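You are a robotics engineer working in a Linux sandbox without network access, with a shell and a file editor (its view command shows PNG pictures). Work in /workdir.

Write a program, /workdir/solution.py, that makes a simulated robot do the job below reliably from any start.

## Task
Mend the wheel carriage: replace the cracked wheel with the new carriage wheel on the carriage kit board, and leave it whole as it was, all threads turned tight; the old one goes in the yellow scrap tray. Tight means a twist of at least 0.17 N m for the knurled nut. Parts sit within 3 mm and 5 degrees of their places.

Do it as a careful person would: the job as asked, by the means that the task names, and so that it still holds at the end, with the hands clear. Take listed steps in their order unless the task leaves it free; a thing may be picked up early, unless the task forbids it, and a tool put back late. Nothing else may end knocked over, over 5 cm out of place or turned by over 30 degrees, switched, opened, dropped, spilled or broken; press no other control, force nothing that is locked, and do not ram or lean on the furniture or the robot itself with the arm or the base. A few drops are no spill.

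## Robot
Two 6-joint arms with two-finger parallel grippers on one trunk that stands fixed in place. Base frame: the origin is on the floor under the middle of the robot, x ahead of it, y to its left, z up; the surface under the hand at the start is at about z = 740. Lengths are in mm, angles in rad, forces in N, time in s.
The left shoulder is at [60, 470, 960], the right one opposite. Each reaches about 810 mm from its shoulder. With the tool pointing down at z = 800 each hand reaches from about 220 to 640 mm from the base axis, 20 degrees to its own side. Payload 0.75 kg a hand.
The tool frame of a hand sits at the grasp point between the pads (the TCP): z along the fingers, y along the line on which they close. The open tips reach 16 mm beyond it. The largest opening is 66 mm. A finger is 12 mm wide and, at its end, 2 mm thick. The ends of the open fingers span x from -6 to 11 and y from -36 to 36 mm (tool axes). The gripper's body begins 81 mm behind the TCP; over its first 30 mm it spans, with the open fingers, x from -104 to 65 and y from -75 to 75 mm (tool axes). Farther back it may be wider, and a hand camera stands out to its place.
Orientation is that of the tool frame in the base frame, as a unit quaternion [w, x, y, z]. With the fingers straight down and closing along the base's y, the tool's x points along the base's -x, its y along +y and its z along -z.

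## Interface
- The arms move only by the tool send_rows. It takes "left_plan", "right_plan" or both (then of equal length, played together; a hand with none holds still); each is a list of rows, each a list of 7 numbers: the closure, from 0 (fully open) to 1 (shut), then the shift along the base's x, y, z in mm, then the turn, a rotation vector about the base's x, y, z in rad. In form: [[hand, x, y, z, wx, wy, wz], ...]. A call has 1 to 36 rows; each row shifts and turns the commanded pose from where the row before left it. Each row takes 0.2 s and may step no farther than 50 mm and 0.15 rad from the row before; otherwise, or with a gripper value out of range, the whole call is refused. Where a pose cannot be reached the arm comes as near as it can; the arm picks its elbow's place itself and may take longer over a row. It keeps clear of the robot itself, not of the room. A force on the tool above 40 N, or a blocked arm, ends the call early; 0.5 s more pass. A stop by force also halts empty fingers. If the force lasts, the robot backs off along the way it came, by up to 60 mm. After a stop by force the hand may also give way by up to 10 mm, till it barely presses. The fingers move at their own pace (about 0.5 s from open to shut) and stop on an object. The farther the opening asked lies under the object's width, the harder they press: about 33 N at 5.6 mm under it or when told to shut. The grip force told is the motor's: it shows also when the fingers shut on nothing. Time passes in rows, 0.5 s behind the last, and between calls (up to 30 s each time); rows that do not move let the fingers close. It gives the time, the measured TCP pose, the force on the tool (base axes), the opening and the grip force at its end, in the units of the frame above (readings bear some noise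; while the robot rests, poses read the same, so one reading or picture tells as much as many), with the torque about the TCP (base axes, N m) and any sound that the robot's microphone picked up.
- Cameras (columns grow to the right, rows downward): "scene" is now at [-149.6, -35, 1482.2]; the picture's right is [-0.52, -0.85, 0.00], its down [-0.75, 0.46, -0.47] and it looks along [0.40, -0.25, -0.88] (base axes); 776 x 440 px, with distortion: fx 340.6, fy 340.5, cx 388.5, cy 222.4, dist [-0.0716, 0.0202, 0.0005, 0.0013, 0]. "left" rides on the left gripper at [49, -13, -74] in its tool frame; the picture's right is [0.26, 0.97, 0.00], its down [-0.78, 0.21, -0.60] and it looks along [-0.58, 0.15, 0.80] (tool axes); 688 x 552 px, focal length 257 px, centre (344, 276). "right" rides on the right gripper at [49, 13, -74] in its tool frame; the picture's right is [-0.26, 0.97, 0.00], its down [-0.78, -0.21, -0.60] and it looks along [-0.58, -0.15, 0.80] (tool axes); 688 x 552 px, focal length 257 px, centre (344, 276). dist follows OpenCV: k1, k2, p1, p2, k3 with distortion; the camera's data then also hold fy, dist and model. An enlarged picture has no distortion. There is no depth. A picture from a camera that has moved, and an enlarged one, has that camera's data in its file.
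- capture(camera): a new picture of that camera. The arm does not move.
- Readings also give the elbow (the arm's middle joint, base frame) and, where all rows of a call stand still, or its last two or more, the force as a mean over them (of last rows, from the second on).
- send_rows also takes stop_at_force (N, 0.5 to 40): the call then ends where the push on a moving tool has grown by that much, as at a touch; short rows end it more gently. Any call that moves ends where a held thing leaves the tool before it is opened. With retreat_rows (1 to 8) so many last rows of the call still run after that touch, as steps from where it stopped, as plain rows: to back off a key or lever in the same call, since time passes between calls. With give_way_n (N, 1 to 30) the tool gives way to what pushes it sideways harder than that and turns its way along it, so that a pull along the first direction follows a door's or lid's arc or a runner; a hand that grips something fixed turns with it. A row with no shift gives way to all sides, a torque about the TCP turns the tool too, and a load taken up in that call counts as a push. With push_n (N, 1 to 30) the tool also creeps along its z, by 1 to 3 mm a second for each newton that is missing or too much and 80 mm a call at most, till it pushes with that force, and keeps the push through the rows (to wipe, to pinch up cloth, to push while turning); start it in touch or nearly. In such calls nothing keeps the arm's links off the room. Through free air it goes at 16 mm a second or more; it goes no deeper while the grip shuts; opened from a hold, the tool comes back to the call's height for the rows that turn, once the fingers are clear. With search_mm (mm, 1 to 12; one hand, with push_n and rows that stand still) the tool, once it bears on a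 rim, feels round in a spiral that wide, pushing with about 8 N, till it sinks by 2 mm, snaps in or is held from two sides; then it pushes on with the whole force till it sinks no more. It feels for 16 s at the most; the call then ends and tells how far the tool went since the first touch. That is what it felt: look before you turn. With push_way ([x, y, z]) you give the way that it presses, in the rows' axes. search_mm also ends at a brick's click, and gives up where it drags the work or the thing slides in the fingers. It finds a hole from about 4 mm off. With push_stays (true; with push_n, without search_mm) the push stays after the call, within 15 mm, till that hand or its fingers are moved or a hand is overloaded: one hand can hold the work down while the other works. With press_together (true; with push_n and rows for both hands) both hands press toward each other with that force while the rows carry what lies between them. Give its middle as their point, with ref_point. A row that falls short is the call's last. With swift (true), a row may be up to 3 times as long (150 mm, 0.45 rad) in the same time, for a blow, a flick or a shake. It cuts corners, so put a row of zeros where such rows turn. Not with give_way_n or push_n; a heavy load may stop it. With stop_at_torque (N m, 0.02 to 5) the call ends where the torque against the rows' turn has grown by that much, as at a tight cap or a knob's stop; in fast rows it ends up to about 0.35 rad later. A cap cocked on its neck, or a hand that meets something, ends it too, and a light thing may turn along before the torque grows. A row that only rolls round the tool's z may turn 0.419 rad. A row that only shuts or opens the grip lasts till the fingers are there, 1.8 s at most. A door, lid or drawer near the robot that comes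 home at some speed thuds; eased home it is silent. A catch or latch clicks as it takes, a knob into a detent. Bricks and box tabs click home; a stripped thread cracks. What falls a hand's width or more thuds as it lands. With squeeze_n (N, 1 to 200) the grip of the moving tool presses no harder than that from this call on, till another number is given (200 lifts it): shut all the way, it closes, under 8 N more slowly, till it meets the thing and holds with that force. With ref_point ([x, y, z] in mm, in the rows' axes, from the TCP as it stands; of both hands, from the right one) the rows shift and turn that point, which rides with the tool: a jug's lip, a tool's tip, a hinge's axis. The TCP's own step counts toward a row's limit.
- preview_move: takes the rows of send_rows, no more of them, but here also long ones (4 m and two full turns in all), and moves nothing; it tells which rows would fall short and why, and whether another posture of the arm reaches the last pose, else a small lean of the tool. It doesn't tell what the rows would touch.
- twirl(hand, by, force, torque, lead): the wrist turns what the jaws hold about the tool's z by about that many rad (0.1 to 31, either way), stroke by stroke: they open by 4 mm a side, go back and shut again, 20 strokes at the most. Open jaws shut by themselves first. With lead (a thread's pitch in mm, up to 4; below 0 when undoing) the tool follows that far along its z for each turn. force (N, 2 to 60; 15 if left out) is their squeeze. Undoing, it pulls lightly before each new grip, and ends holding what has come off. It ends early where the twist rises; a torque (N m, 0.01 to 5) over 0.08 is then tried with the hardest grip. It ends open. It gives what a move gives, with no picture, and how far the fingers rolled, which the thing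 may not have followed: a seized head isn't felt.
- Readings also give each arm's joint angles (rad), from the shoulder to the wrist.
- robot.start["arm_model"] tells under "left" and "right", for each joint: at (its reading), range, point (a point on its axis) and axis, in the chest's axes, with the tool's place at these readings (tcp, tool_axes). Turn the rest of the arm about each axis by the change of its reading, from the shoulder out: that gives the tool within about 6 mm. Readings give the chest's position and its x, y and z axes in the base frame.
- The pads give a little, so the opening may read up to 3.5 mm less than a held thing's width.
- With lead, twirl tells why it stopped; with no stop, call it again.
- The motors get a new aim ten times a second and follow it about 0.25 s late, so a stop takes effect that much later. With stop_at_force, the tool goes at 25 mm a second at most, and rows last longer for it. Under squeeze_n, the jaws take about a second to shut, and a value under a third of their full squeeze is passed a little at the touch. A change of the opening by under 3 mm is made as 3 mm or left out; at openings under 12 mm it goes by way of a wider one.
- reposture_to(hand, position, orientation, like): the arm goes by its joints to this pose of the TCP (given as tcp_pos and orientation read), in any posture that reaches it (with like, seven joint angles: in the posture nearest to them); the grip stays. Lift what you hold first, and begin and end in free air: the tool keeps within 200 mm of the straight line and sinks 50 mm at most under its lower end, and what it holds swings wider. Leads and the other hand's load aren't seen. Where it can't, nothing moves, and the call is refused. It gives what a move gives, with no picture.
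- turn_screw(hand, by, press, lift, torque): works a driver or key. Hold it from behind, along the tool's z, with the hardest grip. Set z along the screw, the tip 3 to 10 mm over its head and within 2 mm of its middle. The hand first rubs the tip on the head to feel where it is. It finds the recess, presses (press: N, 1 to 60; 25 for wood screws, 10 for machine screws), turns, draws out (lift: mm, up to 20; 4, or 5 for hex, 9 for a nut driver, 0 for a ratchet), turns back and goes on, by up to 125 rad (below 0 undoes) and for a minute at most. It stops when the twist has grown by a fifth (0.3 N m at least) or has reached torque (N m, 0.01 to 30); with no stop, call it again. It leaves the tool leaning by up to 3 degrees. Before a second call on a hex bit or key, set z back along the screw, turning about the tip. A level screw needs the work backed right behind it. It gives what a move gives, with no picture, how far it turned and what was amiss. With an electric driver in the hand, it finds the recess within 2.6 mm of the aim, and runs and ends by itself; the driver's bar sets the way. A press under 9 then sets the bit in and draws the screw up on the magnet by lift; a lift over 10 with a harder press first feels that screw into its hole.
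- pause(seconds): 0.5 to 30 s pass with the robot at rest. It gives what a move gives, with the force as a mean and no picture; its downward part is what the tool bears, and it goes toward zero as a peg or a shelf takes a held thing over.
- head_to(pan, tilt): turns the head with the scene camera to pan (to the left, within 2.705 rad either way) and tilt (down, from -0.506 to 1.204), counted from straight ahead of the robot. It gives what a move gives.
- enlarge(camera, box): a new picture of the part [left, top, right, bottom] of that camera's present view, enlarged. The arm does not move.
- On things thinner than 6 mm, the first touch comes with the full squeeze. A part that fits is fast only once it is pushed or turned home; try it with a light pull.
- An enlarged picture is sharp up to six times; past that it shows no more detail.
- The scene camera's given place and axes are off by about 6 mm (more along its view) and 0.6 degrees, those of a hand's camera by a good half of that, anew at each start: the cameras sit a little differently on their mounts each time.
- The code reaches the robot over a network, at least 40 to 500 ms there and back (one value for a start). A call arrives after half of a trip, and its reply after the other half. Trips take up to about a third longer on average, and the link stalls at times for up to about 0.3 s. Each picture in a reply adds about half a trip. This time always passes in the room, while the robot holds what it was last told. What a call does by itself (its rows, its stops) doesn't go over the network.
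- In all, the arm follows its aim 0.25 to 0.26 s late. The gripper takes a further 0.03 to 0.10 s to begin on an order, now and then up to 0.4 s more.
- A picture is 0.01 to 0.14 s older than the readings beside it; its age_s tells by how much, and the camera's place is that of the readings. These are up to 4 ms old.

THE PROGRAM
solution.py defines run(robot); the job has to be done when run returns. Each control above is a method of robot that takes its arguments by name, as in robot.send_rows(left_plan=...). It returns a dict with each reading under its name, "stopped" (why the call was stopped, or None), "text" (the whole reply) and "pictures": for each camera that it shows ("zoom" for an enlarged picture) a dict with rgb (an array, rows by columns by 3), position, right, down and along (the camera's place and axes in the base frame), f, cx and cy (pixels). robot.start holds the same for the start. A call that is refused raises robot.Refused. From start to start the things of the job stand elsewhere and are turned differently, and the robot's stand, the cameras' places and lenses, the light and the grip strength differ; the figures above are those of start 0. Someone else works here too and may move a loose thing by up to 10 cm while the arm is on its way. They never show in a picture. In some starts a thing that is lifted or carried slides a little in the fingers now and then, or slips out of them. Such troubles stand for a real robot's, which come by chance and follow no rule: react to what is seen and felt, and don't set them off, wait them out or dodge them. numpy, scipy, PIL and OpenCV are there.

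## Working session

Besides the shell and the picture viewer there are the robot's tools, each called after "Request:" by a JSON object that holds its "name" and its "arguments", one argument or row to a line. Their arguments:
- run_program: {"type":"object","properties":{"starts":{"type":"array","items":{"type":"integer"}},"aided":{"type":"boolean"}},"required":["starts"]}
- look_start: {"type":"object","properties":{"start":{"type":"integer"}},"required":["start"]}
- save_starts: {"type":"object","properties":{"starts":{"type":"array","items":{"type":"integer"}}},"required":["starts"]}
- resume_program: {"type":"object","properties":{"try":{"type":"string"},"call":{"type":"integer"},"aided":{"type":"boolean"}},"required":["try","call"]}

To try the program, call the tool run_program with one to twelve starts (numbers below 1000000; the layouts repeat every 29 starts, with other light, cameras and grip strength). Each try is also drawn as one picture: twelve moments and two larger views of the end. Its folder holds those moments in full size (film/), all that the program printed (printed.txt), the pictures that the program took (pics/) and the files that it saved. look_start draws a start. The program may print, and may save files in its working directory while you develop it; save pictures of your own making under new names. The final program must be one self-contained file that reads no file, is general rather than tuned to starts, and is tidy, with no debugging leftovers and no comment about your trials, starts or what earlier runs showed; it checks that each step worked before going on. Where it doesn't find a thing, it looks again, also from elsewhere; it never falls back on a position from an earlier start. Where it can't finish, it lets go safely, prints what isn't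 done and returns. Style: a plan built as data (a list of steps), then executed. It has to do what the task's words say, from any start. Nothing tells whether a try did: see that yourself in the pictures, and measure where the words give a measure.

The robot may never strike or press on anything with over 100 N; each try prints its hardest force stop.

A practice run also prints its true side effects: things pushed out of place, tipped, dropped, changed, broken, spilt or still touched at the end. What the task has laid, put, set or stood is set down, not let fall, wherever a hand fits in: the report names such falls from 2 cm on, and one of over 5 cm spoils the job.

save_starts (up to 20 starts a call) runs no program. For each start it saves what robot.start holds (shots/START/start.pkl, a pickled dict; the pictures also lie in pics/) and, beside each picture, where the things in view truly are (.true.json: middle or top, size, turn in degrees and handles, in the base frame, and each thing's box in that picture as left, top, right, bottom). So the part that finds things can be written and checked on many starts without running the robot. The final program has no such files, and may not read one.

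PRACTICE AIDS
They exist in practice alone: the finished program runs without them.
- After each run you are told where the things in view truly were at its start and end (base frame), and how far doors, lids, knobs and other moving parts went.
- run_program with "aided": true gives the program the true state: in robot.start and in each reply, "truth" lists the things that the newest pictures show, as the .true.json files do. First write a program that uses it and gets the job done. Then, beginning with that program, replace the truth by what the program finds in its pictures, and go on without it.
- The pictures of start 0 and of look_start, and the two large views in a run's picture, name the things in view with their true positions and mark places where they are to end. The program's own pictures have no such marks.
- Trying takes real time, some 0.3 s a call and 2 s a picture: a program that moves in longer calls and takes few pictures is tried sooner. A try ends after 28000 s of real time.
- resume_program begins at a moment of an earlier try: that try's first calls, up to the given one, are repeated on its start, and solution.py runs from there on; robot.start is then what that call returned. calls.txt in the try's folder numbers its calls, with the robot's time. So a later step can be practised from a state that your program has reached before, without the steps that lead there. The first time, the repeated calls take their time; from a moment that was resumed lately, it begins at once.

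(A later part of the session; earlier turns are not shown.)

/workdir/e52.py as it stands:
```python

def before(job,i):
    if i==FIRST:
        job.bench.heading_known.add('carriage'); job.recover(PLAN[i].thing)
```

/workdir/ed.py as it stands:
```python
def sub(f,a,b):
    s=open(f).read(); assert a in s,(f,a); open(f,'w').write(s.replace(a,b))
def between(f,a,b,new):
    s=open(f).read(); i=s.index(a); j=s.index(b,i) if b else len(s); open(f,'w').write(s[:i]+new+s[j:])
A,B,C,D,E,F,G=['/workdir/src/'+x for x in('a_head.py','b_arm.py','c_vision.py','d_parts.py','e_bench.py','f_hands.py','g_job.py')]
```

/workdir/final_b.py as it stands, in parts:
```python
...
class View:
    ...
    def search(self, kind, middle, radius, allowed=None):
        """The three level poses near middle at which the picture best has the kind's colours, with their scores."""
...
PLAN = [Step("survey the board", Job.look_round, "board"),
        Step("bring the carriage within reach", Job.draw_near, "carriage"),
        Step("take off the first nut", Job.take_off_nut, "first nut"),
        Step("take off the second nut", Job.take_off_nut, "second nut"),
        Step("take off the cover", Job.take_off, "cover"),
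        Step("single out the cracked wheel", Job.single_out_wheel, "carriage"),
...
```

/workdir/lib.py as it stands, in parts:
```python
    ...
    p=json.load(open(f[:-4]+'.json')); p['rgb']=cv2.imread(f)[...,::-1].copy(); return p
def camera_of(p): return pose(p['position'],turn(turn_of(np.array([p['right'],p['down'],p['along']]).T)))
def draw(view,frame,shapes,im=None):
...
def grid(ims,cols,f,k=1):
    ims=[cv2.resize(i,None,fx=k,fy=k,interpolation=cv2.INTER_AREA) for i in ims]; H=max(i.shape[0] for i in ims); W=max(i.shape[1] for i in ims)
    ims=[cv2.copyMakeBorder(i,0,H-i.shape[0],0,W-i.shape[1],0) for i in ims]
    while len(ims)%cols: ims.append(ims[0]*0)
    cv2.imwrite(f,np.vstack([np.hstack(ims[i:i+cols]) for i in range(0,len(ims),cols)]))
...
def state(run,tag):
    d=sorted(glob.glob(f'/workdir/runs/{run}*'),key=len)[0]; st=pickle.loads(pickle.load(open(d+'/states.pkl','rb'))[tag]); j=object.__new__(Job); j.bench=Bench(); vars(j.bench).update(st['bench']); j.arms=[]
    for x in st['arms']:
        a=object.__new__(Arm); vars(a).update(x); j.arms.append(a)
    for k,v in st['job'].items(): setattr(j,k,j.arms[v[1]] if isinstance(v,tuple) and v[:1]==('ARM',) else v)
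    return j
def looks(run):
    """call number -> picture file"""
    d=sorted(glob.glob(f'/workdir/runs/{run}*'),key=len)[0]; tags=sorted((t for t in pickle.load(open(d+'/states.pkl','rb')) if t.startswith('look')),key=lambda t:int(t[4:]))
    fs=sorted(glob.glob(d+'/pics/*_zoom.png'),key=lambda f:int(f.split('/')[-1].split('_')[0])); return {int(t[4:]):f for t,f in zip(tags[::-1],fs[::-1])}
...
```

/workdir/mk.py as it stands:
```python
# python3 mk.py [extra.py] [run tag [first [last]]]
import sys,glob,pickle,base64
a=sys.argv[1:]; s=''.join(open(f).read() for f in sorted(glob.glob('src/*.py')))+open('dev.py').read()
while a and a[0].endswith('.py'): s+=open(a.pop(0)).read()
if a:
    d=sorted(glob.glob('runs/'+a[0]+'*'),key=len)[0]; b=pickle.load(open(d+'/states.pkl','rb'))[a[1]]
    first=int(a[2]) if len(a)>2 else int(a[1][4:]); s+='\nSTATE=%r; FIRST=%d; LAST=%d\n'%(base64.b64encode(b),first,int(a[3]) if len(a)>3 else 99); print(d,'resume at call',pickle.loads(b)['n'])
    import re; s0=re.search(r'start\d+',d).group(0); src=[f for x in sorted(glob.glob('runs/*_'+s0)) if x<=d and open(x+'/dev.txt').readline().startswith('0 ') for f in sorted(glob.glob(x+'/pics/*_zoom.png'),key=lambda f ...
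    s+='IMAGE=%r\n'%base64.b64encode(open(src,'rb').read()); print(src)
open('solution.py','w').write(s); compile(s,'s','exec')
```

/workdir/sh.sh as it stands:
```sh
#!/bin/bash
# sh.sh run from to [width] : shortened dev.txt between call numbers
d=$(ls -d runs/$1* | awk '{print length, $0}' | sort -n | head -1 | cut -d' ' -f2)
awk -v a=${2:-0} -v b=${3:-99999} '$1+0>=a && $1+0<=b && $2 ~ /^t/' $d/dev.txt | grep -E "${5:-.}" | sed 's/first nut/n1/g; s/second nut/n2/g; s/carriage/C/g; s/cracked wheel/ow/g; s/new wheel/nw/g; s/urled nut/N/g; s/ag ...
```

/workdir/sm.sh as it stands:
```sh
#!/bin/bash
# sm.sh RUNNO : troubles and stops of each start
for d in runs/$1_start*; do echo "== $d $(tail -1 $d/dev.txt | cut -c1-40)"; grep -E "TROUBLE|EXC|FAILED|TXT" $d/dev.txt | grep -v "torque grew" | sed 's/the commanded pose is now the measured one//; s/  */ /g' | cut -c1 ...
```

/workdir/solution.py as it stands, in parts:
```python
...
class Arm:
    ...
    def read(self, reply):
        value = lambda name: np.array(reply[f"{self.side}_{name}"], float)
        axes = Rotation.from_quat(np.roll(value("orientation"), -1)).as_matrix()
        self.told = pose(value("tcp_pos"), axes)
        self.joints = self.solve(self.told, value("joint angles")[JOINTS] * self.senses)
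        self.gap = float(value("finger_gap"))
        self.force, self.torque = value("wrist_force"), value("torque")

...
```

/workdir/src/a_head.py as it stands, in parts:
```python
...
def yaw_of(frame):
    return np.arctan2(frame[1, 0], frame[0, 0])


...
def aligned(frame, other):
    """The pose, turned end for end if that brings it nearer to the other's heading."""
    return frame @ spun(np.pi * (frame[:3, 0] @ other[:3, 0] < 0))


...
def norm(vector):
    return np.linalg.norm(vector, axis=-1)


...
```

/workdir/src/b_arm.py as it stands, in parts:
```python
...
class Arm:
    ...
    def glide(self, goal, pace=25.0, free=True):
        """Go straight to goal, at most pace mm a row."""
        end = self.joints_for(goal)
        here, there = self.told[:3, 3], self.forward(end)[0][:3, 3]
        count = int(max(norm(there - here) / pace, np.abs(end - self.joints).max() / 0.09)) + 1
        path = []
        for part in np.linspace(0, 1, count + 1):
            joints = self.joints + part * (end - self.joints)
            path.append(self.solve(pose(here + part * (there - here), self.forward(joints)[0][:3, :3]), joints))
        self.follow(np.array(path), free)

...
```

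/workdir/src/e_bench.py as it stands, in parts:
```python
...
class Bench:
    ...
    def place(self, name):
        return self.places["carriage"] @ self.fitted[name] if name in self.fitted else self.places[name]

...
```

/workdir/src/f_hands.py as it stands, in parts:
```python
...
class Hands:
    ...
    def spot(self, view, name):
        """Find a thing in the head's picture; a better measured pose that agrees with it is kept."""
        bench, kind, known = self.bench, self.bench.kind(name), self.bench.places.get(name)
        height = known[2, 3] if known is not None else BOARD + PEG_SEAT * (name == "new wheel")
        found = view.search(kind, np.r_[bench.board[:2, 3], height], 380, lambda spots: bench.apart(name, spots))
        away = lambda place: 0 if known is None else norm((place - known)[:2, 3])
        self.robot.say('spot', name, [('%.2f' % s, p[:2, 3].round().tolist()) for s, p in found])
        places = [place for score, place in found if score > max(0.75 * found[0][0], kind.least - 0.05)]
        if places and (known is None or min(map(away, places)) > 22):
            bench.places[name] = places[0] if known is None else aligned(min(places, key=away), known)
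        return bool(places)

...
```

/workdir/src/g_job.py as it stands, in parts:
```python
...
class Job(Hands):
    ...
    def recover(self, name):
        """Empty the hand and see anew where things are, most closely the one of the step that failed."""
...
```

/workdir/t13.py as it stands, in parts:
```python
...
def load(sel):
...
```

```bash
cd /workdir && ./sh.sh 042 357 440 170 | grep -v "pick n2" | head -50
```

```text
357 === step 9 put the n1 back
363 spot tray [('0.94', [297.0, -39.0]), ('0.46', [258.0, -6.0]), ('0.39', [342.0, -66.0])]
363 spot C [('0.90', [432.0, -105.0]), ('0.26', [465.0, -153.0]), ('0.15', [387.0, -54.0])]
363 spot n2 [('0.99', [377.0, -162.0]), ('0.97', [474.0, -213.0]), ('0.55', [516.0, -258.0])]
363 spot n1 [('0.99', [377.0, -162.0]), ('0.58', [477.0, -219.0]), ('0.55', [518.0, -258.0])]
367 sight n1 [377. -162. 752.] [('0.76/42', [381.0, -146.0, 752.0])]
367 sight upended n1 [377. -162. 752.] []
369 sight n1 [377. -162. 752.] [('0.76/42', [381.0, -145.0, 751.0])]
369 sight upended n1 [377. -162. 752.] []
371 sight n1 [377. -162. 752.] [('0.81/42', [381.0, -147.0, 752.0])]
371 sight upended n1 [377. -162. 752.] [('0.39/26', [378.0, -144.0, 752.0]), ('0.40/27', [381.0, -143.0, 752.0])]
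373 pick C 0.91 [0.97 0.97 0.97] 323 [434.55 -89.5 751.36] moved [0.07 -0.06 -0.87] yaw -56.4
373 pick n1 0.23 [1.] 16 [381.53 -145.1 751.76] moved [0.21 1.59 0.] yaw -1.3
375 pick n1 1.00 [0.75 0.71 0.75] 43 [380.44 -145.94 751.63] moved [-0.87 0.75 -0.13] yaw -0.4
375 pick n1 0.99 [0.74 0.71 0.75] 43 [380.26 -146.02 752.49] moved [-0.18 -0.08 0.86] yaw -2.4
375 roll 0.25
378 see n1 0.76/60 [-1.37 -0. -1.62] [0. 0. -0.6]
382 see n1 0.70/62 [-0.1 0.3 -0.77] [-0. -0.1 -1.7]
384 pinch n1 23.0 [-0.17 0. 19.35]
386 see n1 0.66/43 [0.05 0.25 -0.51] [0. -0.1 -0.1]
387 turn over [354.48 -250.71 752.] 1.5 39.74832208174257
390 see n1 0.70/45 [0.38 0.07 -0.64] [-0.1 0. 0.4]
392 put n1 [0.91 0.75 -2.2] [-0.2 1.4 -0.6]
395 see n1 0.83/65 [-0.68 -0.51 -2.04] [-0. 0. 4.2]
395 TROUBLE row 2 steps farther than a row can; nothing moved
400 spot tray [('0.94', [297.0, -39.0]), ('0.46', [258.0, -6.0]), ('0.39', [342.0, -66.0])]
400 spot C [('0.90', [435.0, -108.0]), ('0.26', [468.0, -156.0]), ('0.24', [402.0, -60.0])]
400 spot n2 [('0.97', [474.0, -213.0]), ('0.56', [353.0, -271.0]), ('0.54', [516.0, -258.0])]
400 spot n1 [('0.99', [354.0, -265.0]), ('0.64', [477.0, -219.0]), ('0.55', [519.0, -259.0])]
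404 sight n1 [355. -250. 750.] [('0.86/49', [357.0, -250.0, 750.0]), ('0.89/51', [357.0, -250.0, 751.0])]
404 sight upended n1 [355. -250. 750.] []
406 pick C 0.94 [0.99 0.99 0.99] 339 [434.6 -89.74 751.45] moved [0.05 -0.23 0.09] yaw -56.4
406 pick n1 0.10 [0. 0.] 0 [356.51 -250. 751.05] moved [0. 0. 0.] yaw 1.1
408 pick n1 1.00 [0.86 0.86 0.86] 49 [356.79 -249.55 750.57] moved [0.27 0.45 -0.47] yaw 1.3
408 pick n1 1.00 [0.86 0.86 0.86] 49 [356.83 -249.54 750.32] moved [0.05 0.01 -0.25] yaw 1.1
408 roll 0.0
411 see n1 0.86/68 [-1.61 -0.89 -1.42] [-0.1 -0. 0.1]
413 see n1 0.83/74 [-0.33 0.3 -0.53] [-0.1 -0.1 -0.8]
414 pinch n1 23.0 [0.58 0. 19.56]
416 see n1 0.67/43 [0.26 0.37 -0.65] [-0.2 -0.1 -0.2]
417 turn over [354.6 -250.98 752.] 1.5 39.53894531189417
419 see n1 0.66/42 [-0.02 0.01 0.03] [-0.1 -0.2 -0.3]
421 put n1 [-1.29 -1.01 -1.39] [-0.8 -1. 0.]
424 see n1 0.86/66 [0.09 0.1 -2.74] [-0. 0.1 0.1]
424 TROUBLE row 2 steps farther than a row can; nothing moved
429 spot tray [('0.94', [297.0, -39.0]), ('0.46', [258.0, -6.0]), ('0.40', [342.0, -66.0])]
429 spot C [('0.90', [435.0, -108.0]), ('0.26', [468.0, -156.0]), ('0.24', [402.0, -60.0])]
429 spot n2 [('0.97', [474.0, -213.0]), ('0.63', [350.0, -271.0]), ('0.54', [516.0, -258.0])]
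429 spot n1 [('1.00', [353.0, -267.0]), ('0.65', [477.0, -219.0]), ('0.55', [519.0, -259.0])]
433 sight n1 [353. -252. 749.] [('0.86/48', [355.0, -251.0, 751.0]), ('0.88/49', [355.0, -251.0, 750.0])]
```

```bash
cd /workdir && python3 - <<'E'
from ed import *
sub(B,'''        count = int(max(norm(there - here) / pace, np.abs(end - self.joints).max() / 0.09)) + 1
''','''        swing = np.abs(end - self.joints)
        count = int(max(norm(there - here) / pace, swing.max() / 0.09, swing[[0, 3, 5]].sum() / 0.11)) + 1
''')
E
python3 mk.py e52.py 039_start7 trouble357 9 10
```

```text
runs/039_start7 resume at call 357
runs/039_start7/pics/004_zoom.png
```

Request:
{"name": "resume_program", "arguments": {
  "try": "039_start7",
  "call": 357,
  "aided": true
}}

```text
start 7: the program ran to its end; ended at 885 s after 185 calls; force stops 0; side effects: none; picture: runs/043_start7/film.png
truly, at the start (base frame, mm): carriage plate middle [465.0, -54.0, 776.0], turned -59.0 degrees; carriage wheel middle [366.0, -160.0, 766.0], turned -93.0 degrees; carriage cover middle [465.0, -54.0, 789.0], turned -59.0 degrees; knurled nut middle [439.0, -14.0, 792.0], turned -59.0 degrees; knurled nut middle [490.0, -95.0, 792.0], turned -59.0 degrees; cracked wheel middle [448.0, -64.0, 772.0], turned -59.0 degrees; yellow scrap tray top [304.0, -29.0, 756.0], turned -30.0 degrees; scrap tray middle [304.0, -29.0, 765.0], turned -30.0 degrees; carriage kit board middle [412.0, -22.0, 752.0], turned -93.0 degrees; leaflet middle [709.0, -150.0, 873.0], turned -94.0 degrees
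truly, at the end (base frame, mm): carriage plate middle [434.0, -96.0, 776.0], turned -58.0 degrees; carriage wheel middle [439.0, -69.0, 772.0], turned -58.0 degrees; carriage wheel middle [460.0, -103.0, 772.0], turned -58.0 degrees; carriage cover middle [435.0, -96.0, 789.0], turned -58.0 degrees; knurled nut middle [409.0, -55.0, 792.0], turned -77.0 degrees; knurled nut middle [477.0, -203.0, 759.0], turned -107.0 degrees; cracked wheel middle [301.0, -34.0, 761.0], turned -41.0 degrees; yellow scrap tray top [304.0, -29.0, 756.0], turned -30.0 degrees; carriage kit board middle [412.0, -22.0, 752.0], turned -93.0 degrees; scrap tray middle [304.0, -29.0, 765.0], turned -30.0 degrees; leaflet middle [709.0, -150.0, 873.0], turned -94.0 degrees
Trying to put the first nut back: the first nut lay upside down
```

```bash
cd /workdir; ./sh.sh 043 386 480 170 | grep -v "pick n2" | head -42; python3 - <<'E'
from lib import *
L=looks('043'); ims=[]
for n in sorted(L):
    if 394<=n<=465 and json.load(open(L[n][:-4]+'.json'))['position'][2]<1200:
        im=cv2.imread(L[n]); cv2.putText(im,'%d'%n,(10,40),0,1.3,(0,255,255),3); ims.append(im)
grid(ims[:15],5,'v/a.png',0.42)
print(max(np.linalg.norm(e['right_wrist_force']) for e in pickle.load(open('runs/043_start7/log.pkl','rb')) if 'right_wrist_force' in e))
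E
```

```text
386 see n1 0.72/46 [0.3 0.11 -0.5] [-0.2 -0.1 0.2]
388 put n1 [-1.57 -1.19 -2.91] [1.3 0.3 -0.5]
391 see n1 0.85/67 [-0.83 -0.16 -1.98] [-0. 0.1 -1.2]
393 see n1 1.00/69 [6.45 -5.08 -3.46] [0. -0.1 -2.7]
395 see n1 0.77/65 [-0.72 0.39 -1.01] [-0. -0. 4.7]
397 see n1 0.70/66 [-0.82 0.66 -0.96] [-0. -0. -5.7]
399 see n1 0.76/71 [-0.18 0.1 -1.2] [-0. -0. -0.9]
400 pinch n1 22.6 [-2.58 0. 21.85]
410 pick upended n1 0.84 [0.28 0.19 0.28 0.19 0.69 0.38 0.69 0.38 0.68 0.46 0.68 0.46] 29 [369.12 -244.35 749.27] moved [14.57 6.46 -2.73] yaw -49.0
410 roll 0.0
413 see upended n1 0.71/76 [-1.77 -1.56 0.21] [-0.4 -0.3 0.9]
416 see upended n1 0.71/92 [-0.94 0.79 0.93] [-0.1 -0. -0.9]
418 pinch upended n1 23.0 [-0.25 0. 22.77]
420 see upended n1 0.72/58 [1.87 -1.82 -2.9] [-1.2 -1. 4.1]
421 facing 0.9976279531177741
425 see upended n1 0.72/59 [0.03 0.06 0.11] [-0.1 -0.2 -0.]
427 put upended n1 [-1.73 -0.66 -1.17] [-2.6 -1.1 0.2]
430 see upended n1 0.67/72 [0.57 3.5 -0.85] [-0.4 -0.4 -3.8]
436 TROUBLE the n1 lay upside down
441 spot tray [('0.94', [297.0, -39.0]), ('0.46', [258.0, -6.0]), ('0.39', [342.0, -66.0])]
441 spot C [('0.90', [435.0, -108.0]), ('0.26', [468.0, -156.0]), ('0.24', [402.0, -60.0])]
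441 spot n2 [('0.97', [474.0, -213.0]), ('0.55', [516.0, -258.0]), ('0.60', [345.0, -252.0])]
441 spot n1 [('1.00', [350.0, -247.0]), ('0.61', [477.0, -219.0]), ('0.56', [518.0, -259.0])]
445 sight n1 [356. -234. 751.] [('1.00/58', [351.0, -230.0, 752.0]), ('1.00/58', [351.0, -230.0, 753.0])]
445 sight upended n1 [356. -234. 751.] []
447 pick C 0.92 [0.98 0.98 0.98] 332 [434.83 -89.45 751.14] moved [0.21 0.15 -0.23] yaw -56.5
447 pick n1 0.10 [0. 0.] 0 [351.42 -230.29 752.11] moved [0. 0. 0.] yaw 129.8
449 pick n1 1.00 [1. 1. 1.] 58 [350.79 -230.12 753.39] moved [-0.64 0.17 1.28] yaw -0.3
449 pick n1 1.00 [1. 1. 1.] 58 [350.81 -230.11 753.28] moved [0.02 0. -0.11] yaw -0.9
449 roll 0.0
452 see n1 1.00/79 [-1.12 -0.62 -0.56] [-0. 0. 0.2]
455 see n1 0.94/84 [-0.15 -0.05 -0.67] [-0. -0.1 0.5]
456 pinch n1 23.0 [-0.63 0. 19.41]
458 see n1 0.95/62 [-0.04 0.14 -0.1] [-0. -0.2 0.]
462 pick C 0.44 [0.98 0.99 0.98] 333 [433.62 -88.67 752.34] moved [-1.21 0.78 1.2] yaw -56.7
468 see n1 0.98/64 [-0.08 -0.02 -0.14] [0.1 0. 0.1] C 0.98/319 [-0.05 0.12 -0.02] [0.5 -0.4 -0.] local [-48. 0.83 53.12]
468 miss [-0.68 -0.44 -2.13] 0.00 above 5.1 tilt 0.5
471 see n1 0.97/63 [-0.1 -0.01 -0.1] [0.1 0. 0.2] C 0.98/310 [0.12 0.08 -0.06] [0.2 -0.7 0.1] local [-48.37 -1.12 45.4]
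471 miss [1.07 0.28 5.61] 0.00 above -2.6 tilt 1.0
476 see n1 0.94/58 [-0.44 -0.18 -0.71] [-0.1 -0.3 -0.] C 0.93/289 [-0.16 -0.12 -0.01] [0.3 -0.6 -0.2] local [-48.62 -0.99 37.8]
476 lowered 37.79708270634319 [-0.6 -1.1 -2.6]
478 rolled 2.84 [4.7 4.3 6.7] [-0.09 0.17 0.1]
13.082430966758434
```

View /workdir/v/a.png

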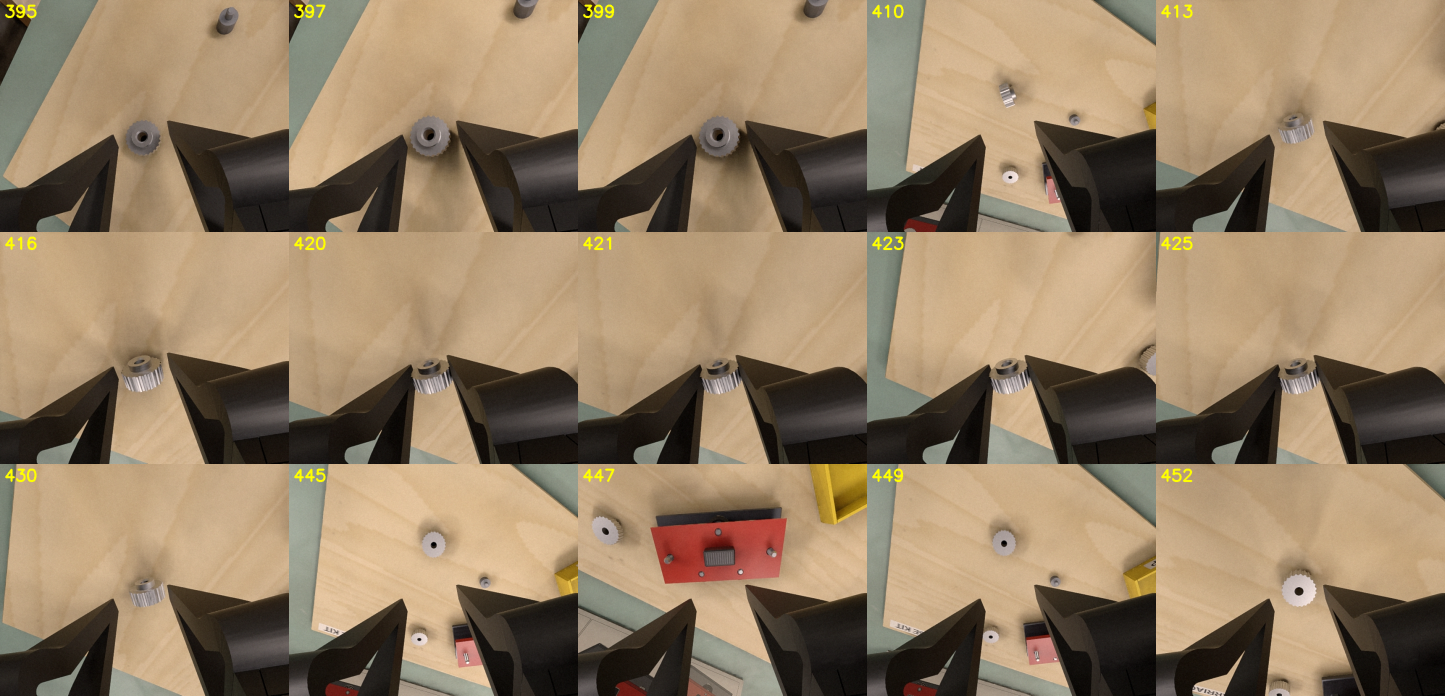

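```bash
cd /workdir && grep -n "=== step\|TROUBLE" runs/039_start2/dev.txt | cut -c1-110 | sed -n 5,14p; python3 mk.py e52.py 039_start2 trouble322 8 9
```

```text
103:183 t360 TROUBLE what the fingers held has slipped
115:195 t377 === step 4 take off the cover
131:218 t418 === step 5 single out the cracked wheel
138:221 t423 === step 6 put the cracked wheel in the scrap tray
150:239 t455 TROUBLE what the fingers held has slipped
186:275 t514 === step 7 fit the new wheel
212:306 t562 === step 8 put the cover back
223:322 t590 TROUBLE what the fingers held has slipped
327:494 t1001 TROUBLE row 1 steps farther than a row can; nothing moved
334:499 t1006 TROUBLE row 1 steps farther than a row can; nothing moved
runs/039_start2 resume at call 322Traceback (most recent call last):
  File "/workdir/mk.py", line 8, in <module>
    import re; s0=re.search(r'start\d+',d).group(0); src=[f for x in sorted(glob.glob('runs/*_'+s0)) if x<=d and open(x+'/dev.txt').readline().startswith('0 ') for f in sorted(glob.glob(x+'/pics/*_zoom.png'),key=lambda f:int(f.split('/')[-1].split('_')[0]))[:1]][-1]
                                                                                                                 ~~~~^^^^^^^^^^^^^^
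FileNotFoundError: [Errno 2] No such file or directory: 'runs/007_start2/dev.txt'
```

Request:
{"name": "resume_program", "arguments": {
  "try": "039_start2",
  "call": 322,
  "aided": true
}}

```text
start 2: the program ran to its end; ended at 593 s after 3 calls; force stops 0; side effects: none; picture: runs/044_start2/film.png
truly, at the start (base frame, mm): carriage plate middle [373.0, 9.0, 776.0], turned -110.0 degrees; carriage wheel middle [366.0, -149.0, 766.0], turned -88.0 degrees; carriage cover middle [373.0, 9.0, 789.0], turned -110.0 degrees; knurled nut middle [389.0, 54.0, 792.0], turned -110.0 degrees; knurled nut middle [356.0, -37.0, 792.0], turned -110.0 degrees; cracked wheel middle [355.0, 15.0, 772.0], turned -110.0 degrees; yellow scrap tray top [352.0, -234.0, 756.0], turned -62.0 degrees; carriage kit board middle [402.0, -8.0, 752.0], turned -88.0 degrees; scrap tray middle [352.0, -234.0, 765.0], turned -62.0 degrees
truly, at the end (base frame, mm): carriage plate middle [331.0, -45.0, 776.0], turned -109.0 degrees; carriage wheel middle [355.0, -32.0, 772.0], turned -109.0 degrees; carriage wheel middle [342.0, -70.0, 773.0], turned -109.0 degrees; carriage wheel middle [313.0, -39.0, 773.0], turned -39.0 degrees; carriage cover middle [373.0, -96.0, 781.0], turned -109.0 degrees; knurled nut middle [413.0, -72.0, 759.0], turned -166.0 degrees; knurled nut middle [296.0, -148.0, 759.0], turned -158.0 degrees; cracked wheel middle [350.0, -237.0, 761.0], turned -172.0 degrees; yellow scrap tray top [352.0, -235.0, 756.0], turned -61.0 degrees; carriage kit board middle [402.0, -8.0, 752.0], turned -88.0 degrees; scrap tray middle [352.0, -235.0, 765.0], turned -61.0 degrees; leaflet middle [711.0, -74.0, 873.0], turned -80.0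 degrees
EXC     return self._answer()
           ~~~~~~~~~~~~^^
Refused: row 1 steps farther than a row can; nothing moved
```

```bash
cd /workdir && sed -i "s|if x<=d and open|if '021'<x[5:] and x<=d and open|" mk.py && python3 mk.py e52.py 039_start2 trouble322 8 9
```

```text
runs/039_start2 resume at call 322
runs/039_start2/pics/005_zoom.png
```

Request:
{"name": "resume_program", "arguments": {
  "try": "039_start2",
  "call": 322,
  "aided": true
}}

```text
start 2: the program ran to its end; ended at 987 s after 216 calls; force stops 0; side effects: none; picture: runs/045_start2/film.png
truly, at the start (base frame, mm): carriage plate middle [373.0, 9.0, 776.0], turned -110.0 degrees; carriage wheel middle [366.0, -149.0, 766.0], turned -88.0 degrees; carriage cover middle [373.0, 9.0, 789.0], turned -110.0 degrees; knurled nut middle [389.0, 54.0, 792.0], turned -110.0 degrees; knurled nut middle [356.0, -37.0, 792.0], turned -110.0 degrees; cracked wheel middle [355.0, 15.0, 772.0], turned -110.0 degrees; yellow scrap tray top [352.0, -234.0, 756.0], turned -62.0 degrees; carriage kit board middle [402.0, -8.0, 752.0], turned -88.0 degrees; scrap tray middle [352.0, -234.0, 765.0], turned -62.0 degrees
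truly, at the end (base frame, mm): carriage plate middle [331.0, -45.0, 776.0], turned -109.0 degrees; carriage wheel middle [355.0, -32.0, 772.0], turned -109.0 degrees; carriage wheel middle [342.0, -70.0, 772.0], turned -109.0 degrees; carriage wheel middle [313.0, -39.0, 773.0], turned -39.0 degrees; carriage cover middle [456.0, -148.0, 762.0], turned 71.0 degrees; knurled nut middle [413.0, -72.0, 759.0], turned -166.0 degrees; knurled nut middle [296.0, -148.0, 759.0], turned -158.0 degrees; cracked wheel middle [350.0, -237.0, 761.0], turned -172.0 degrees; yellow scrap tray top [352.0, -235.0, 756.0], turned -61.0 degrees; scrap tray middle [352.0, -235.0, 765.0], turned -61.0 degrees
Trying to put the cover back: the carriage is not where it was
Trying to put the cover back: the cover is not where it should be
Trying to put the cover back: the carriage is not where it was
Trying to put the cover back: the carriage is not where it was
Trying to put the cover back: the carriage is not where it was
Trying to put the cover back: the carriage is not where it was
```

```bash
cd /workdir && ./sh.sh 045 322 400 190 | grep -v "pick n[12]\|spot" | head -42; python3 - <<'E'
from lib import *
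L=looks('045'); ims=[]
for n in sorted(L):
    if 322<=n<=400 and json.load(open(L[n][:-4]+'.json'))['position'][2]<1200:
        im=cv2.imread(L[n]); cv2.putText(im,'%d'%n,(10,40),0,1.3,(0,255,255),3); ims.append(im)
grid(ims[:15],5,'v/a.png',0.42)
E
```

```text
322 === step 8 put the cover back
336 sight cover [379. -100. 752.] []
338 sight cover [379. -100. 752.] [('0.91/219', [373.0, -94.0, 770.0]), ('1.00/246', [372.0, -93.0, 771.0])]
340 pick C 0.45 [0.62 0.62 0.62 0.62 0.62 0.62] 224 [331.52 -43.13 752.89] moved [9.99 2.63 0.24] yaw 70.9
340 pick cover 0.34 [1. 0.04 0.9 0.06 0.41 0.07 0.31 0.05 0.41 0.07 0.43 0.03 0.7 0.03 0.69 0.06] 238 [371.04 -93.03 770.88] moved [-0.48 0.36 -0.51] yaw -108.8
342 pick cover 0.39 [0.92 0.06 0.79 0.04 0.67 0.03 0.75 0.05 0.64 0.04 0.75 0.05 0.61 0.03 0.72 0.05] 209 [371.57 -93.19 770.99] moved [0.05 0.21 -0.4] yaw -108.8
342 pick cover 0.38 [0.92 0.08 0.81 0.05 0.66 0.06 0.75 0.04 0.66 0.06 0.74 0.07 0.62 0.08 0.7 0.03] 209 [371.57 -93.17 771.07] moved [-0.01 0.01 0.08] yaw -108.8
342 roll 0.0
345 see cover 1.00/239 [-0.88 -2.15 -1.11] [0. 0. 0.2]
347 see cover 0.99/235 [-0.17 0.03 0.22] [0. -0. 0.1]
349 pinch cover 13.3 [0.15 0. 24.33]
351 see cover 0.98/204 [-0.01 0.13 -0.28] [-0.1 -0.1 0.1]
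355 pick C 0.35 [0.41 0. 0. 0.42 0.02 0.02] 40 [332.14 -44.3 752.82] moved [0.62 -1.17 -0.07] yaw 71.2
355 TROUBLE the C is not where it was
357 see cover 0.97/201 [0. -0. 0.03] [-0. -0.2 -0.]
361 see cover 1.00/209 [-0. 0.01 0.11] [0.1 -0.1 -0.]
364 put cover [0.54 2.19 1.63] [0.3 0.4 0.2]
367 see cover 1.00/240 [-0.02 -0.23 1.06] [-0.6 0.1 -0.2]
376 sight cover [454. -150. 753.] [('0.36/81', [474.0, -198.0, 737.0]), ('0.37/80', [474.0, -197.0, 738.0])]
378 sight cover [454. -150. 753.] [('1.00/221', [455.0, -151.0, 752.0]), ('1.00/221', [455.0, -151.0, 752.0])]
380 pick C 0.82 [0.64 0.64 0.64 0.64 0.64 0.64] 234 [332.18 -42.64 753.07] moved [0.67 0.49 0.18] yaw 71.0
380 pick cover 0.52 [0.68 0.1 0.65 0.11 0.5 0.13 0.62 0.16 0.49 0.15 0.49 0.16 0.99 0.09 0.84 0.11 0.5 0.18 0.61 0.17 0.49 0.19 0.6 0.21] 111 [455.88 -149.9 751.1] moved [1.03 1.25 -1.16] ya
382 pick cover 0.99 [1. 0.07 0.86 0.05 1. 0.06 0.86 0.05 1. 0.08 0.86 0.05] 225 [454.25 -151.28 752.8] moved [-0.61 -0.14 0.53] yaw 70.4
382 pick cover 0.99 [1. 0.07 0.86 0.05 1. 0.06 0.86 0.05 1. 0.08 0.86 0.05] 225 [454.25 -151.28 752.81] moved [-0. 0. 0.01] yaw 70.4
382 roll 0.0
385 see FAILED cover 0.04/9 [3.16 1.53 0.26] [0. -0. -1.8]
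385 TROUBLE the cover is not where it should be
394 sight cover [481. -196. 753.] [('1.00/206', [491.0, -194.0, 753.0]), ('1.00/206', [491.0, -194.0, 753.0])]
396 pick C 0.92 [0.62 0.62 0.61 0.62 0.62 0.62] 213 [331.92 -42.79 752.53] moved [-0.27 -0.15 -0.54] yaw 71.0
396 pick cover 0.28 [0.81 0. 0.81 0.] 22 [491.53 -193.48 752.45] moved [0.83 0.87 -0.04] yaw 67.6
398 pick cover 0.98 [1. 0.07 0.86 0.06 1. 0.08 0.86 0.08 1. 0.07 0.86 0.06] 232 [490.72 -194.36 752.95] moved [0.03 -0.01 0.45] yaw 67.9
398 pick cover 0.98 [1. 0.07 0.86 0.07 1. 0.08 0.86 0.07 1. 0.07 0.86 0.07] 232 [490.72 -194.36 752.97] moved [-0. 0. 0.02] yaw 67.9
398 roll 0.0
```

View /workdir/v/a.png

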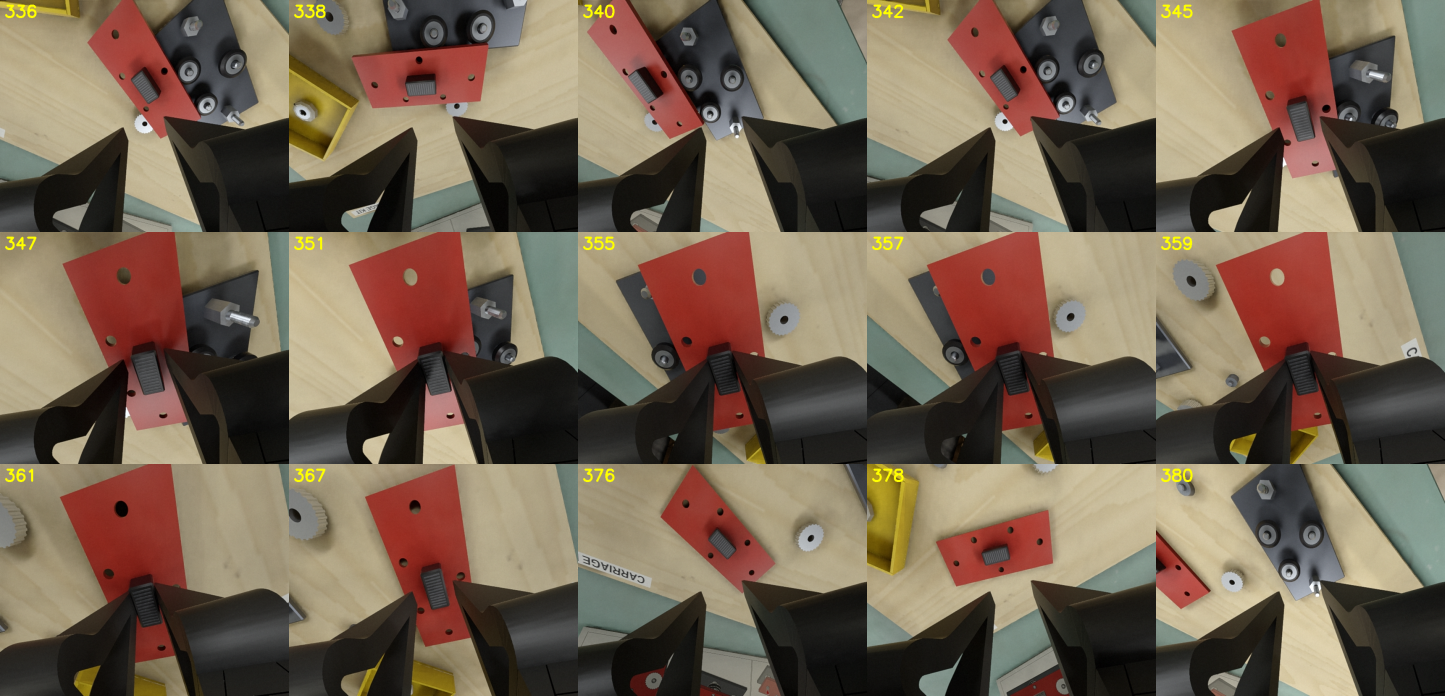

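```bash
cd /workdir && grep -E "spot carriage" runs/045_start2/dev.txt | head -3; grep -nE "pick carriage|spot carriage|=== step|TROUBLE" runs/039_start2/dev.txt | sed 's/\[[0-9. ]*\] [0-9]* \[/[/' | awk '$1+0>0' | sed -n 1,200p | awk -F: '$2+0>=215 && $2+0<=340' | cut -c1-170; python3 - <<'E'
from lib import *
for t in ('step6','step7','step8','trouble322'):
    j=state('039_start2',t); print(t,j.bench.places['carriage'][:3,3],np.degrees(yaw_of(j.bench.places['carriage'])),j.bench.seats['new wheel'])
E
```

```text
328 t598 spot carriage [('0.57', [364.0, -94.0]), ('0.55', [358.0, -34.0]), ('0.43', [280.0, -205.0])]
330 t600 spot carriage [('0.65', [322.0, -46.0]), ('0.47', [301.0, 5.0]), ('0.45', [331.0, -103.0])]
332 t603 spot carriage [('0.65', [322.0, -49.0]), ('0.45', [328.0, -106.0]), ('0.44', [301.0, 2.0])]
131:218 t418 === step 5 single out the cracked wheel
132:221 t423 pick carriage 0.87 [332.1  -42.43 752.71] moved [0.27 1.05 0.73] yaw -109.1
138:221 t423 === step 6 put the cracked wheel in the scrap tray
139:223 t426 pick carriage 0.90 [333.   -41.91 752.6 ] moved [ 0.9   0.52 -0.11] yaw -109.1
150:239 t455 TROUBLE what the fingers held has slipped
153:245 t462 spot carriage [('0.95', [322.0, -46.0]), ('0.53', [307.0, -100.0]), ('0.48', [343.0, 8.0])]
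186:275 t514 === step 7 fit the new wheel
197:288 t537 pick carriage 0.69 [331.46 -43.27 752.79] moved [-0.11  0.43  0.18] yaw -108.6
212:306 t562 === step 8 put the cover back
223:322 t590 TROUBLE what the fingers held has slipped
225:328 t598 spot carriage [('0.57', [364.0, -94.0]), ('0.55', [358.0, -34.0]), ('0.43', [280.0, -205.0])]
230:330 t600 spot carriage [('0.66', [322.0, -46.0]), ('0.47', [301.0, 5.0]), ('0.45', [331.0, -103.0])]
235:332 t603 spot carriage [('0.64', [322.0, -49.0]), ('0.44', [328.0, -106.0]), ('0.44', [301.0, 2.0])]
step6 [332.1  -42.43 752.71] -109.12048479751296 (0.0, -19.0, 15.0)
step7 [331.57 -43.7  752.61] -108.64045365554743 (0.0, -19.0, 15.0)
step8 [330.98 -43.44 752.65] -108.5710874080764 (0.0, -19.0, 15.0)
trouble322 [330.98 -43.44 752.65] -108.5710874080764 (0.0, -19.0, 15.0)
```

```bash
cd /workdir && cat runs/02[789]*/dev.txt runs/03[89]*/dev.txt | grep " spot " | python3 -c "
import sys,re,collections,numpy as np
S=collections.defaultdict(list)
for l in sys.stdin:
    m=re.search(r'spot ([a-z ]+) \[\(.(\d\.\d+)',l)
    if m: S[m[1]].append(float(m[2]))
for k,v in S.items(): print(k,len(v),np.percentile(v,[0,5,15,50,100]).round(2))
"; grep -n "heading_known" src/*.py | cut -c1-170
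```

```text
carriage 100 [0.57 0.72 0.8  0.89 1.  ]
tray 100 [0.71 0.73 0.81 0.88 0.98]
new wheel 71 [0.16 0.17 0.18 0.46 0.6 ]
second nut 63 [0.59 0.61 0.97 1.   1.  ]
first nut 50 [0.58 0.6  0.62 0.98 1.  ]
cover 41 [0.6  0.62 0.83 0.98 1.  ]
cracked wheel 6 [0.45 0.46 0.49 0.6  1.  ]
src/e_bench.py:18:        self.board, self.board_half, self.places, self.heading_known = None, None, {}, set()
src/f_hands.py:140:        if name in bench.heading_known:
src/f_hands.py:146:        if oblong(name) and name not in bench.heading_known:
src/g_job.py:125:        bench.heading_known.add(name)
```

```bash
cd /workdir && python3 - <<'E'
from ed import *
sub(E,'self.board, self.board_half, self.places, self.heading_known = None, None, {}, set()','self.board, self.board_half, self.places, self.headings = None, None, {}, {}')
sub(F,'''        if places and (known is None or min(map(away, places)) > 22):
            bench.places[name] = places[0] if known is None else aligned(min(places, key=away), known)
''','''        if places and known is None:
            bench.places[name] = places[0]
        elif places and found[0][0] > 0.75 and min(map(away, places)) > 22:
            bench.places[name] = aligned(min(places, key=away), bench.headings.get(name, known))
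''')
sub(F,'''"""Find a thing in the head's picture; a better measured pose that agrees with it is kept."""''','''"""Find a thing in the head's picture; a known pose is kept unless it clearly shows the thing elsewhere."""''')
sub(F,'''        if name in bench.heading_known:
            guesses = [guess for guess in guesses if guess[:3, 0] @ place[:3, 0] > 0.5]''','''        if name in bench.headings:
            guesses = [guess for guess in guesses if guess[:3, 0] @ bench.headings[name][:3, 0] > 0.5]''')
sub(F,'name not in bench.heading_known','name not in bench.headings')
sub(G,'bench.heading_known.add(name)','bench.headings[name] = bench.places[name]')
sub('e52.py',"job.bench.heading_known.add('carriage')","job.bench.headings['carriage']=job.bench.places['carriage']")
E
python3 mk.py e52.py 039_start2 trouble322 8 10
```

```text
runs/039_start2 resume at call 322
runs/039_start2/pics/005_zoom.png
```

Request:
{"name": "resume_program", "arguments": {
  "try": "039_start2",
  "call": 322,
  "aided": true
}}

```text
start 2: the program ran to its end; ended at 846 s after 141 calls; force stops 0; side effects: none; picture: runs/046_start2/film.png
truly, at the start (base frame, mm): carriage plate middle [373.0, 9.0, 776.0], turned -110.0 degrees; carriage wheel middle [366.0, -149.0, 766.0], turned -88.0 degrees; carriage cover middle [373.0, 9.0, 789.0], turned -110.0 degrees; knurled nut middle [389.0, 54.0, 792.0], turned -110.0 degrees; knurled nut middle [356.0, -37.0, 792.0], turned -110.0 degrees; cracked wheel middle [355.0, 15.0, 772.0], turned -110.0 degrees; yellow scrap tray top [352.0, -234.0, 756.0], turned -62.0 degrees; carriage kit board middle [402.0, -8.0, 752.0], turned -88.0 degrees; scrap tray middle [352.0, -234.0, 765.0], turned -62.0 degrees
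truly, at the end (base frame, mm): carriage plate middle [328.0, -42.0, 776.0], turned -112.0 degrees; carriage wheel middle [310.0, -35.0, 772.0], turned -43.0 degrees; carriage cover middle [328.0, -42.0, 789.0], turned -112.0 degrees; knurled nut middle [346.0, 2.0, 792.0], turned -7.0 degrees; knurled nut middle [296.0, -148.0, 759.0], turned -158.0 degrees; cracked wheel middle [350.0, -237.0, 761.0], turned -172.0 degrees; yellow scrap tray top [352.0, -235.0, 756.0], turned -61.0 degrees; carriage kit board middle [402.0, -8.0, 752.0], turned -88.0 degrees; scrap tray middle [352.0, -235.0, 765.0], turned -61.0 degrees; leaflet middle [711.0, -74.0, 873.0], turned -80.0 degrees
```

```bash
cd /workdir && python3 mk.py && python3 -c "compile(open('solution.py').read(),'s','exec'); print('built')"
```

```text
built
```

Request:
{"name": "run_program", "arguments": {
  "starts": [119,120],
  "aided": true
}}

```text
start 119: the program ran to its end; ended at 1073 s after 632 calls; force stops 0; side effects: none; picture: runs/047_start119/film.png
truly, at the start (base frame, mm): carriage plate middle [426.0, 53.0, 776.0], turned -79.0 degrees; carriage wheel middle [374.0, -171.0, 766.0], turned -90.0 degrees; carriage cover middle [426.0, 53.0, 789.0], turned -79.0 degrees; knurled nut middle [417.0, 100.0, 792.0], turned -79.0 degrees; knurled nut middle [436.0, 6.0, 792.0], turned -79.0 degrees; cracked wheel middle [408.0, 49.0, 772.0], turned -79.0 degrees; yellow scrap tray top [283.0, -137.0, 756.0], turned -80.0 degrees; carriage kit board middle [414.0, -31.0, 752.0], turned -90.0 degrees; scrap tray middle [283.0, -137.0, 765.0], turned -80.0 degrees; leaflet middle [676.0, -143.0, 873.0], turned -90.0 degrees
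truly, at the end (base frame, mm): carriage plate middle [429.0, 52.0, 776.0], turned -79.0 degrees; carriage wheel middle [410.0, 49.0, 773.0], turned -125.0 degrees; carriage cover middle [429.0, 52.0, 789.0], turned -79.0 degrees; knurled nut middle [420.0, 99.0, 792.0], turned 26.0 degrees; knurled nut middle [438.0, 5.0, 792.0], turned 28.0 degrees; cracked wheel middle [280.0, -129.0, 761.0], turned -99.0 degrees; yellow scrap tray top [284.0, -140.0, 756.0], turned -80.0 degrees; scrap tray middle [284.0, -140.0, 765.0], turned -80.0 degrees

start 120: the program ran to its end; ended at 1224 s after 727 calls; force stops 0; side effects: none; picture: runs/047_start120/film.png
truly, at the start (base frame, mm): carriage plate middle [391.0, 8.0, 776.0], turned -97.0 degrees; carriage wheel middle [423.0, -231.0, 766.0], turned -87.0 degrees; carriage cover middle [391.0, 8.0, 789.0], turned -97.0 degrees; knurled nut middle [397.0, 56.0, 792.0], turned -97.0 degrees; knurled nut middle [385.0, -40.0, 792.0], turned -97.0 degrees; cracked wheel middle [372.0, 10.0, 772.0], turned -97.0 degrees; yellow scrap tray top [342.0, -153.0, 756.0], turned -90.0 degrees; scrap tray middle [342.0, -153.0, 765.0], turned -90.0 degrees; carriage kit board middle [454.0, -89.0, 752.0], turned -87.0 degrees; leaflet middle [767.0, -25.0, 873.0], turned -102.0 degrees
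truly, at the end (base frame, mm): carriage plate middle [393.0, 6.0, 776.0], turned -98.0 degrees; carriage wheel middle [374.0, 9.0, 772.0], turned 5.0 degrees; carriage cover middle [393.0, 6.0, 789.0], turned -97.0 degrees; knurled nut middle [399.0, 54.0, 792.0], turned 1.0 degrees; knurled nut middle [387.0, -41.0, 792.0], turned -15.0 degrees; cracked wheel middle [338.0, -158.0, 761.0], turned -102.0 degrees; yellow scrap tray top [342.0, -153.0, 756.0], turned -90.0 degrees; scrap tray middle [342.0, -153.0, 765.0], turned -90.0 degrees; carriage kit board middle [454.0, -89.0, 752.0], turned -87.0 degrees
Trying to take off the cover: what the fingers held has slipped
Trying to fit the new wheel: the new wheel is not where it should be
```

```bash
cd /workdir; ./sm.sh 047; n=$(grep -m1 "TROUBLE the new" runs/047_start120/dev.txt | cut -d' ' -f1); ./sh.sh 047_start120 $((n-12)) $((n+22)) 170 | grep -v "pick n[12]\|spot"
```

```text
== runs/047_start119 632 t1073 === end
== runs/047_start120 727 t1224 === end
208 t370 TXT send_rows stopped in row 6 (left hand): the held thing left the tool; 
208 t370 TROUBLE what the fingers held has slipped
346 t610 see FAILED new wheel 0.00/0 [0. 0. 0.] [0. 0. 0.]
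346 t610 TROUBLE the new wheel is not where it should be
334 see nw 0.78/76 [-0.04 -0.06 -0.08] [-0.3 0.4 -0.2]
337 put nw [2.78 -0.57 1.06] [-1.9 -3. 0.9]
343 pick nw 0.85 [1. 0.95 1.] 65 [338.58 -44.78 754.05] moved [-1.53 6.1 2.05] yaw 0.1
343 pick cover 0.18 [0. 0. 0. 0. 0. 0. 0. 0.] 0 [488.57 141.19 752.2] moved [0. 0. 0.] yaw -68.5
343 pick nw 0.87 [1. 0.98 1.] 65 [338.47 -44.67 754.44] moved [-0.11 0.11 0.39] yaw 0.2
343 roll 0.5
346 see FAILED nw 0.00/0 [0. 0. 0.] [0. 0. 0.]
346 TROUBLE the nw is not where it should be
355 sight nw [339. -45. 754.] []
355 sight upended nw [339. -45. 754.] []
357 sight nw [339. -45. 754.] [('0.99/68', [436.0, -67.0, 752.0])]
357 sight upended nw [339. -45. 754.] []
359 pick C 0.89 [1. 1. 0.99] 289 [364.49 52.7 752.52] moved [0.51 3.83 0.52] yaw -90.0
359 pick cover 0.49 [1. 0.06 0.86 0.05 0.86 0.06 1. 0.07 0.86 0.06 1. 0.06] 141 [489.77 139.53 751.49] moved [1.21 -1.66 -0.71] yaw -68.7
359 pick nw 0.56 [1. 1. 1.] 48 [435.63 -66.79 751.66] moved [-0.02 0.66 -0.51] yaw -0.2
362 pick nw 0.74 [1. 1. 1.] 74 [434.49 -67.54 752.63] moved [-1.16 -0.1 0.46] yaw -0.1
362 pick cover 0.28 [0. 0. 0. 0. 0. 0. 0. 0.] 0 [488.57 141.19 752.2] moved [0. 0. 0.] yaw -68.5
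362 pick nw 0.73 [1. 1. 1.] 74 [434.44 -67.57 752.9] moved [-0.04 -0.03 0.27] yaw -0.3
362 roll 0.0
365 see nw 0.83/85 [2.06 -0.74 -0.38] [-0.1 0.2 1.]
```

```bash
cd /workdir && awk '/=== step 6/,/=== step 7/' runs/047_start120/dev.txt | grep -v "pick \(first\|second\|cover\)" | cut -c1-130 | head -16; cat > e53.py <<'E'

def before(job,i):
    if i==FIRST:
        for a in job.arms:
            a.read(job.robot.start); a.aim=a.joints+a.drag[:,0]; a.adrift=True; a.held_gap=None
        job.robot.say('held',job.held,job.arm.side,job.arm.gap)
        job.recover(PLAN[i].thing)
E
```

```text
266 t482 === step 6 put the cracked wheel in the scrap tray
268 t484 pick carriage 0.95 [0.97 0.97 0.97] 348 [365.42  51.74 753.28] moved [ 0.2  -0.73  0.17] yaw -89.6
268 t484 pick new wheel 0.09 [0. 0.] 0 [ 415.33 -233.71  760.  ] moved [0. 0. 0.] yaw 0.0
268 t484 roll 0.0
271 t488 see carriage 0.95/346 [-1.05  1.08  0.24] [ 0.1 -0.7  0.5] local [  0. -19.  15.]
273 t491 see carriage 0.91/337 [-0.2   0.04 -0.2 ] [-0.  -0.9  0.1] local [  0. -19.  15.]
274 t492 pinch cracked wheel 22.6 [ 0.49  0.   17.79]
276 t495 see cracked wheel 0.81/98 [ 0.32 -0.03 -0.35] [-0.2 -0.5 -0.1]
279 t500 pick new wheel 0.10 [0. 0.] 0 [ 415.33 -233.71  760.  ] moved [0. 0. 0.] yaw 0.0
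281 t502 see cracked wheel 0.75/89 [-0.12  0.11  0.14] [ 0.2  0.3 -0.2]
284 t508 put cracked wheel [ 1.73 -2.07  0.4 ] [ 4.6 -8.2  4.3]
290 t522 pick carriage 0.73 [0.99 0.99 0.99] 186 [362.67  46.03 752.31] moved [-1.5  -6.83 -1.01] yaw -89.1
292 t524 pick carriage 0.98 [0.89 0.89 0.9 ] 188 [362.47  45.99 751.27] moved [-0.2  -0.04 -0.73] yaw -88.9
292 t524 calibrate right carriage [ 1.42 -0.66 -0.26] [ 0.    0.   -0.11] 75.09147754572422 74.86835213480158 [363.97  48.87 752.1
294 t527 pick cracked wheel 0.93 [0.97 0.98 0.97] 84 [335.47 -55.27 752.95] moved [ 0.13 -3.92  0.95] yaw -4.2
294 t527 pick cracked wheel 0.95 [0.97 0.96 0.93] 84 [335.58 -55.19 752.21] moved [ 0.11  0.08 -0.74] yaw -9.6
```

```bash
cd /workdir && python3 mk.py e53.py 047_start120 look279 6 7
```

```text
runs/047_start120 resume at call 278Traceback (most recent call last):
  File "/workdir/mk.py", line 8, in <module>
    import re; s0=re.search(r'start\d+',d).group(0); src=[f for x in sorted(glob.glob('runs/*_'+s0)) if '021'<x[5:] and x<=d and open(x+'/dev.txt').readline().startswith('0 ') for f in sorted(glob.glob(x+'/pics/*_zoom.png'),key=lambda f:int(f.split('/')[-1].split('_')[0]))[:1]][-1]
                                                                                                                                 ~~~~^^^^^^^^^^^^^^
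FileNotFoundError: [Errno 2] No such file or directory: 'runs/041_start120/dev.txt'
```

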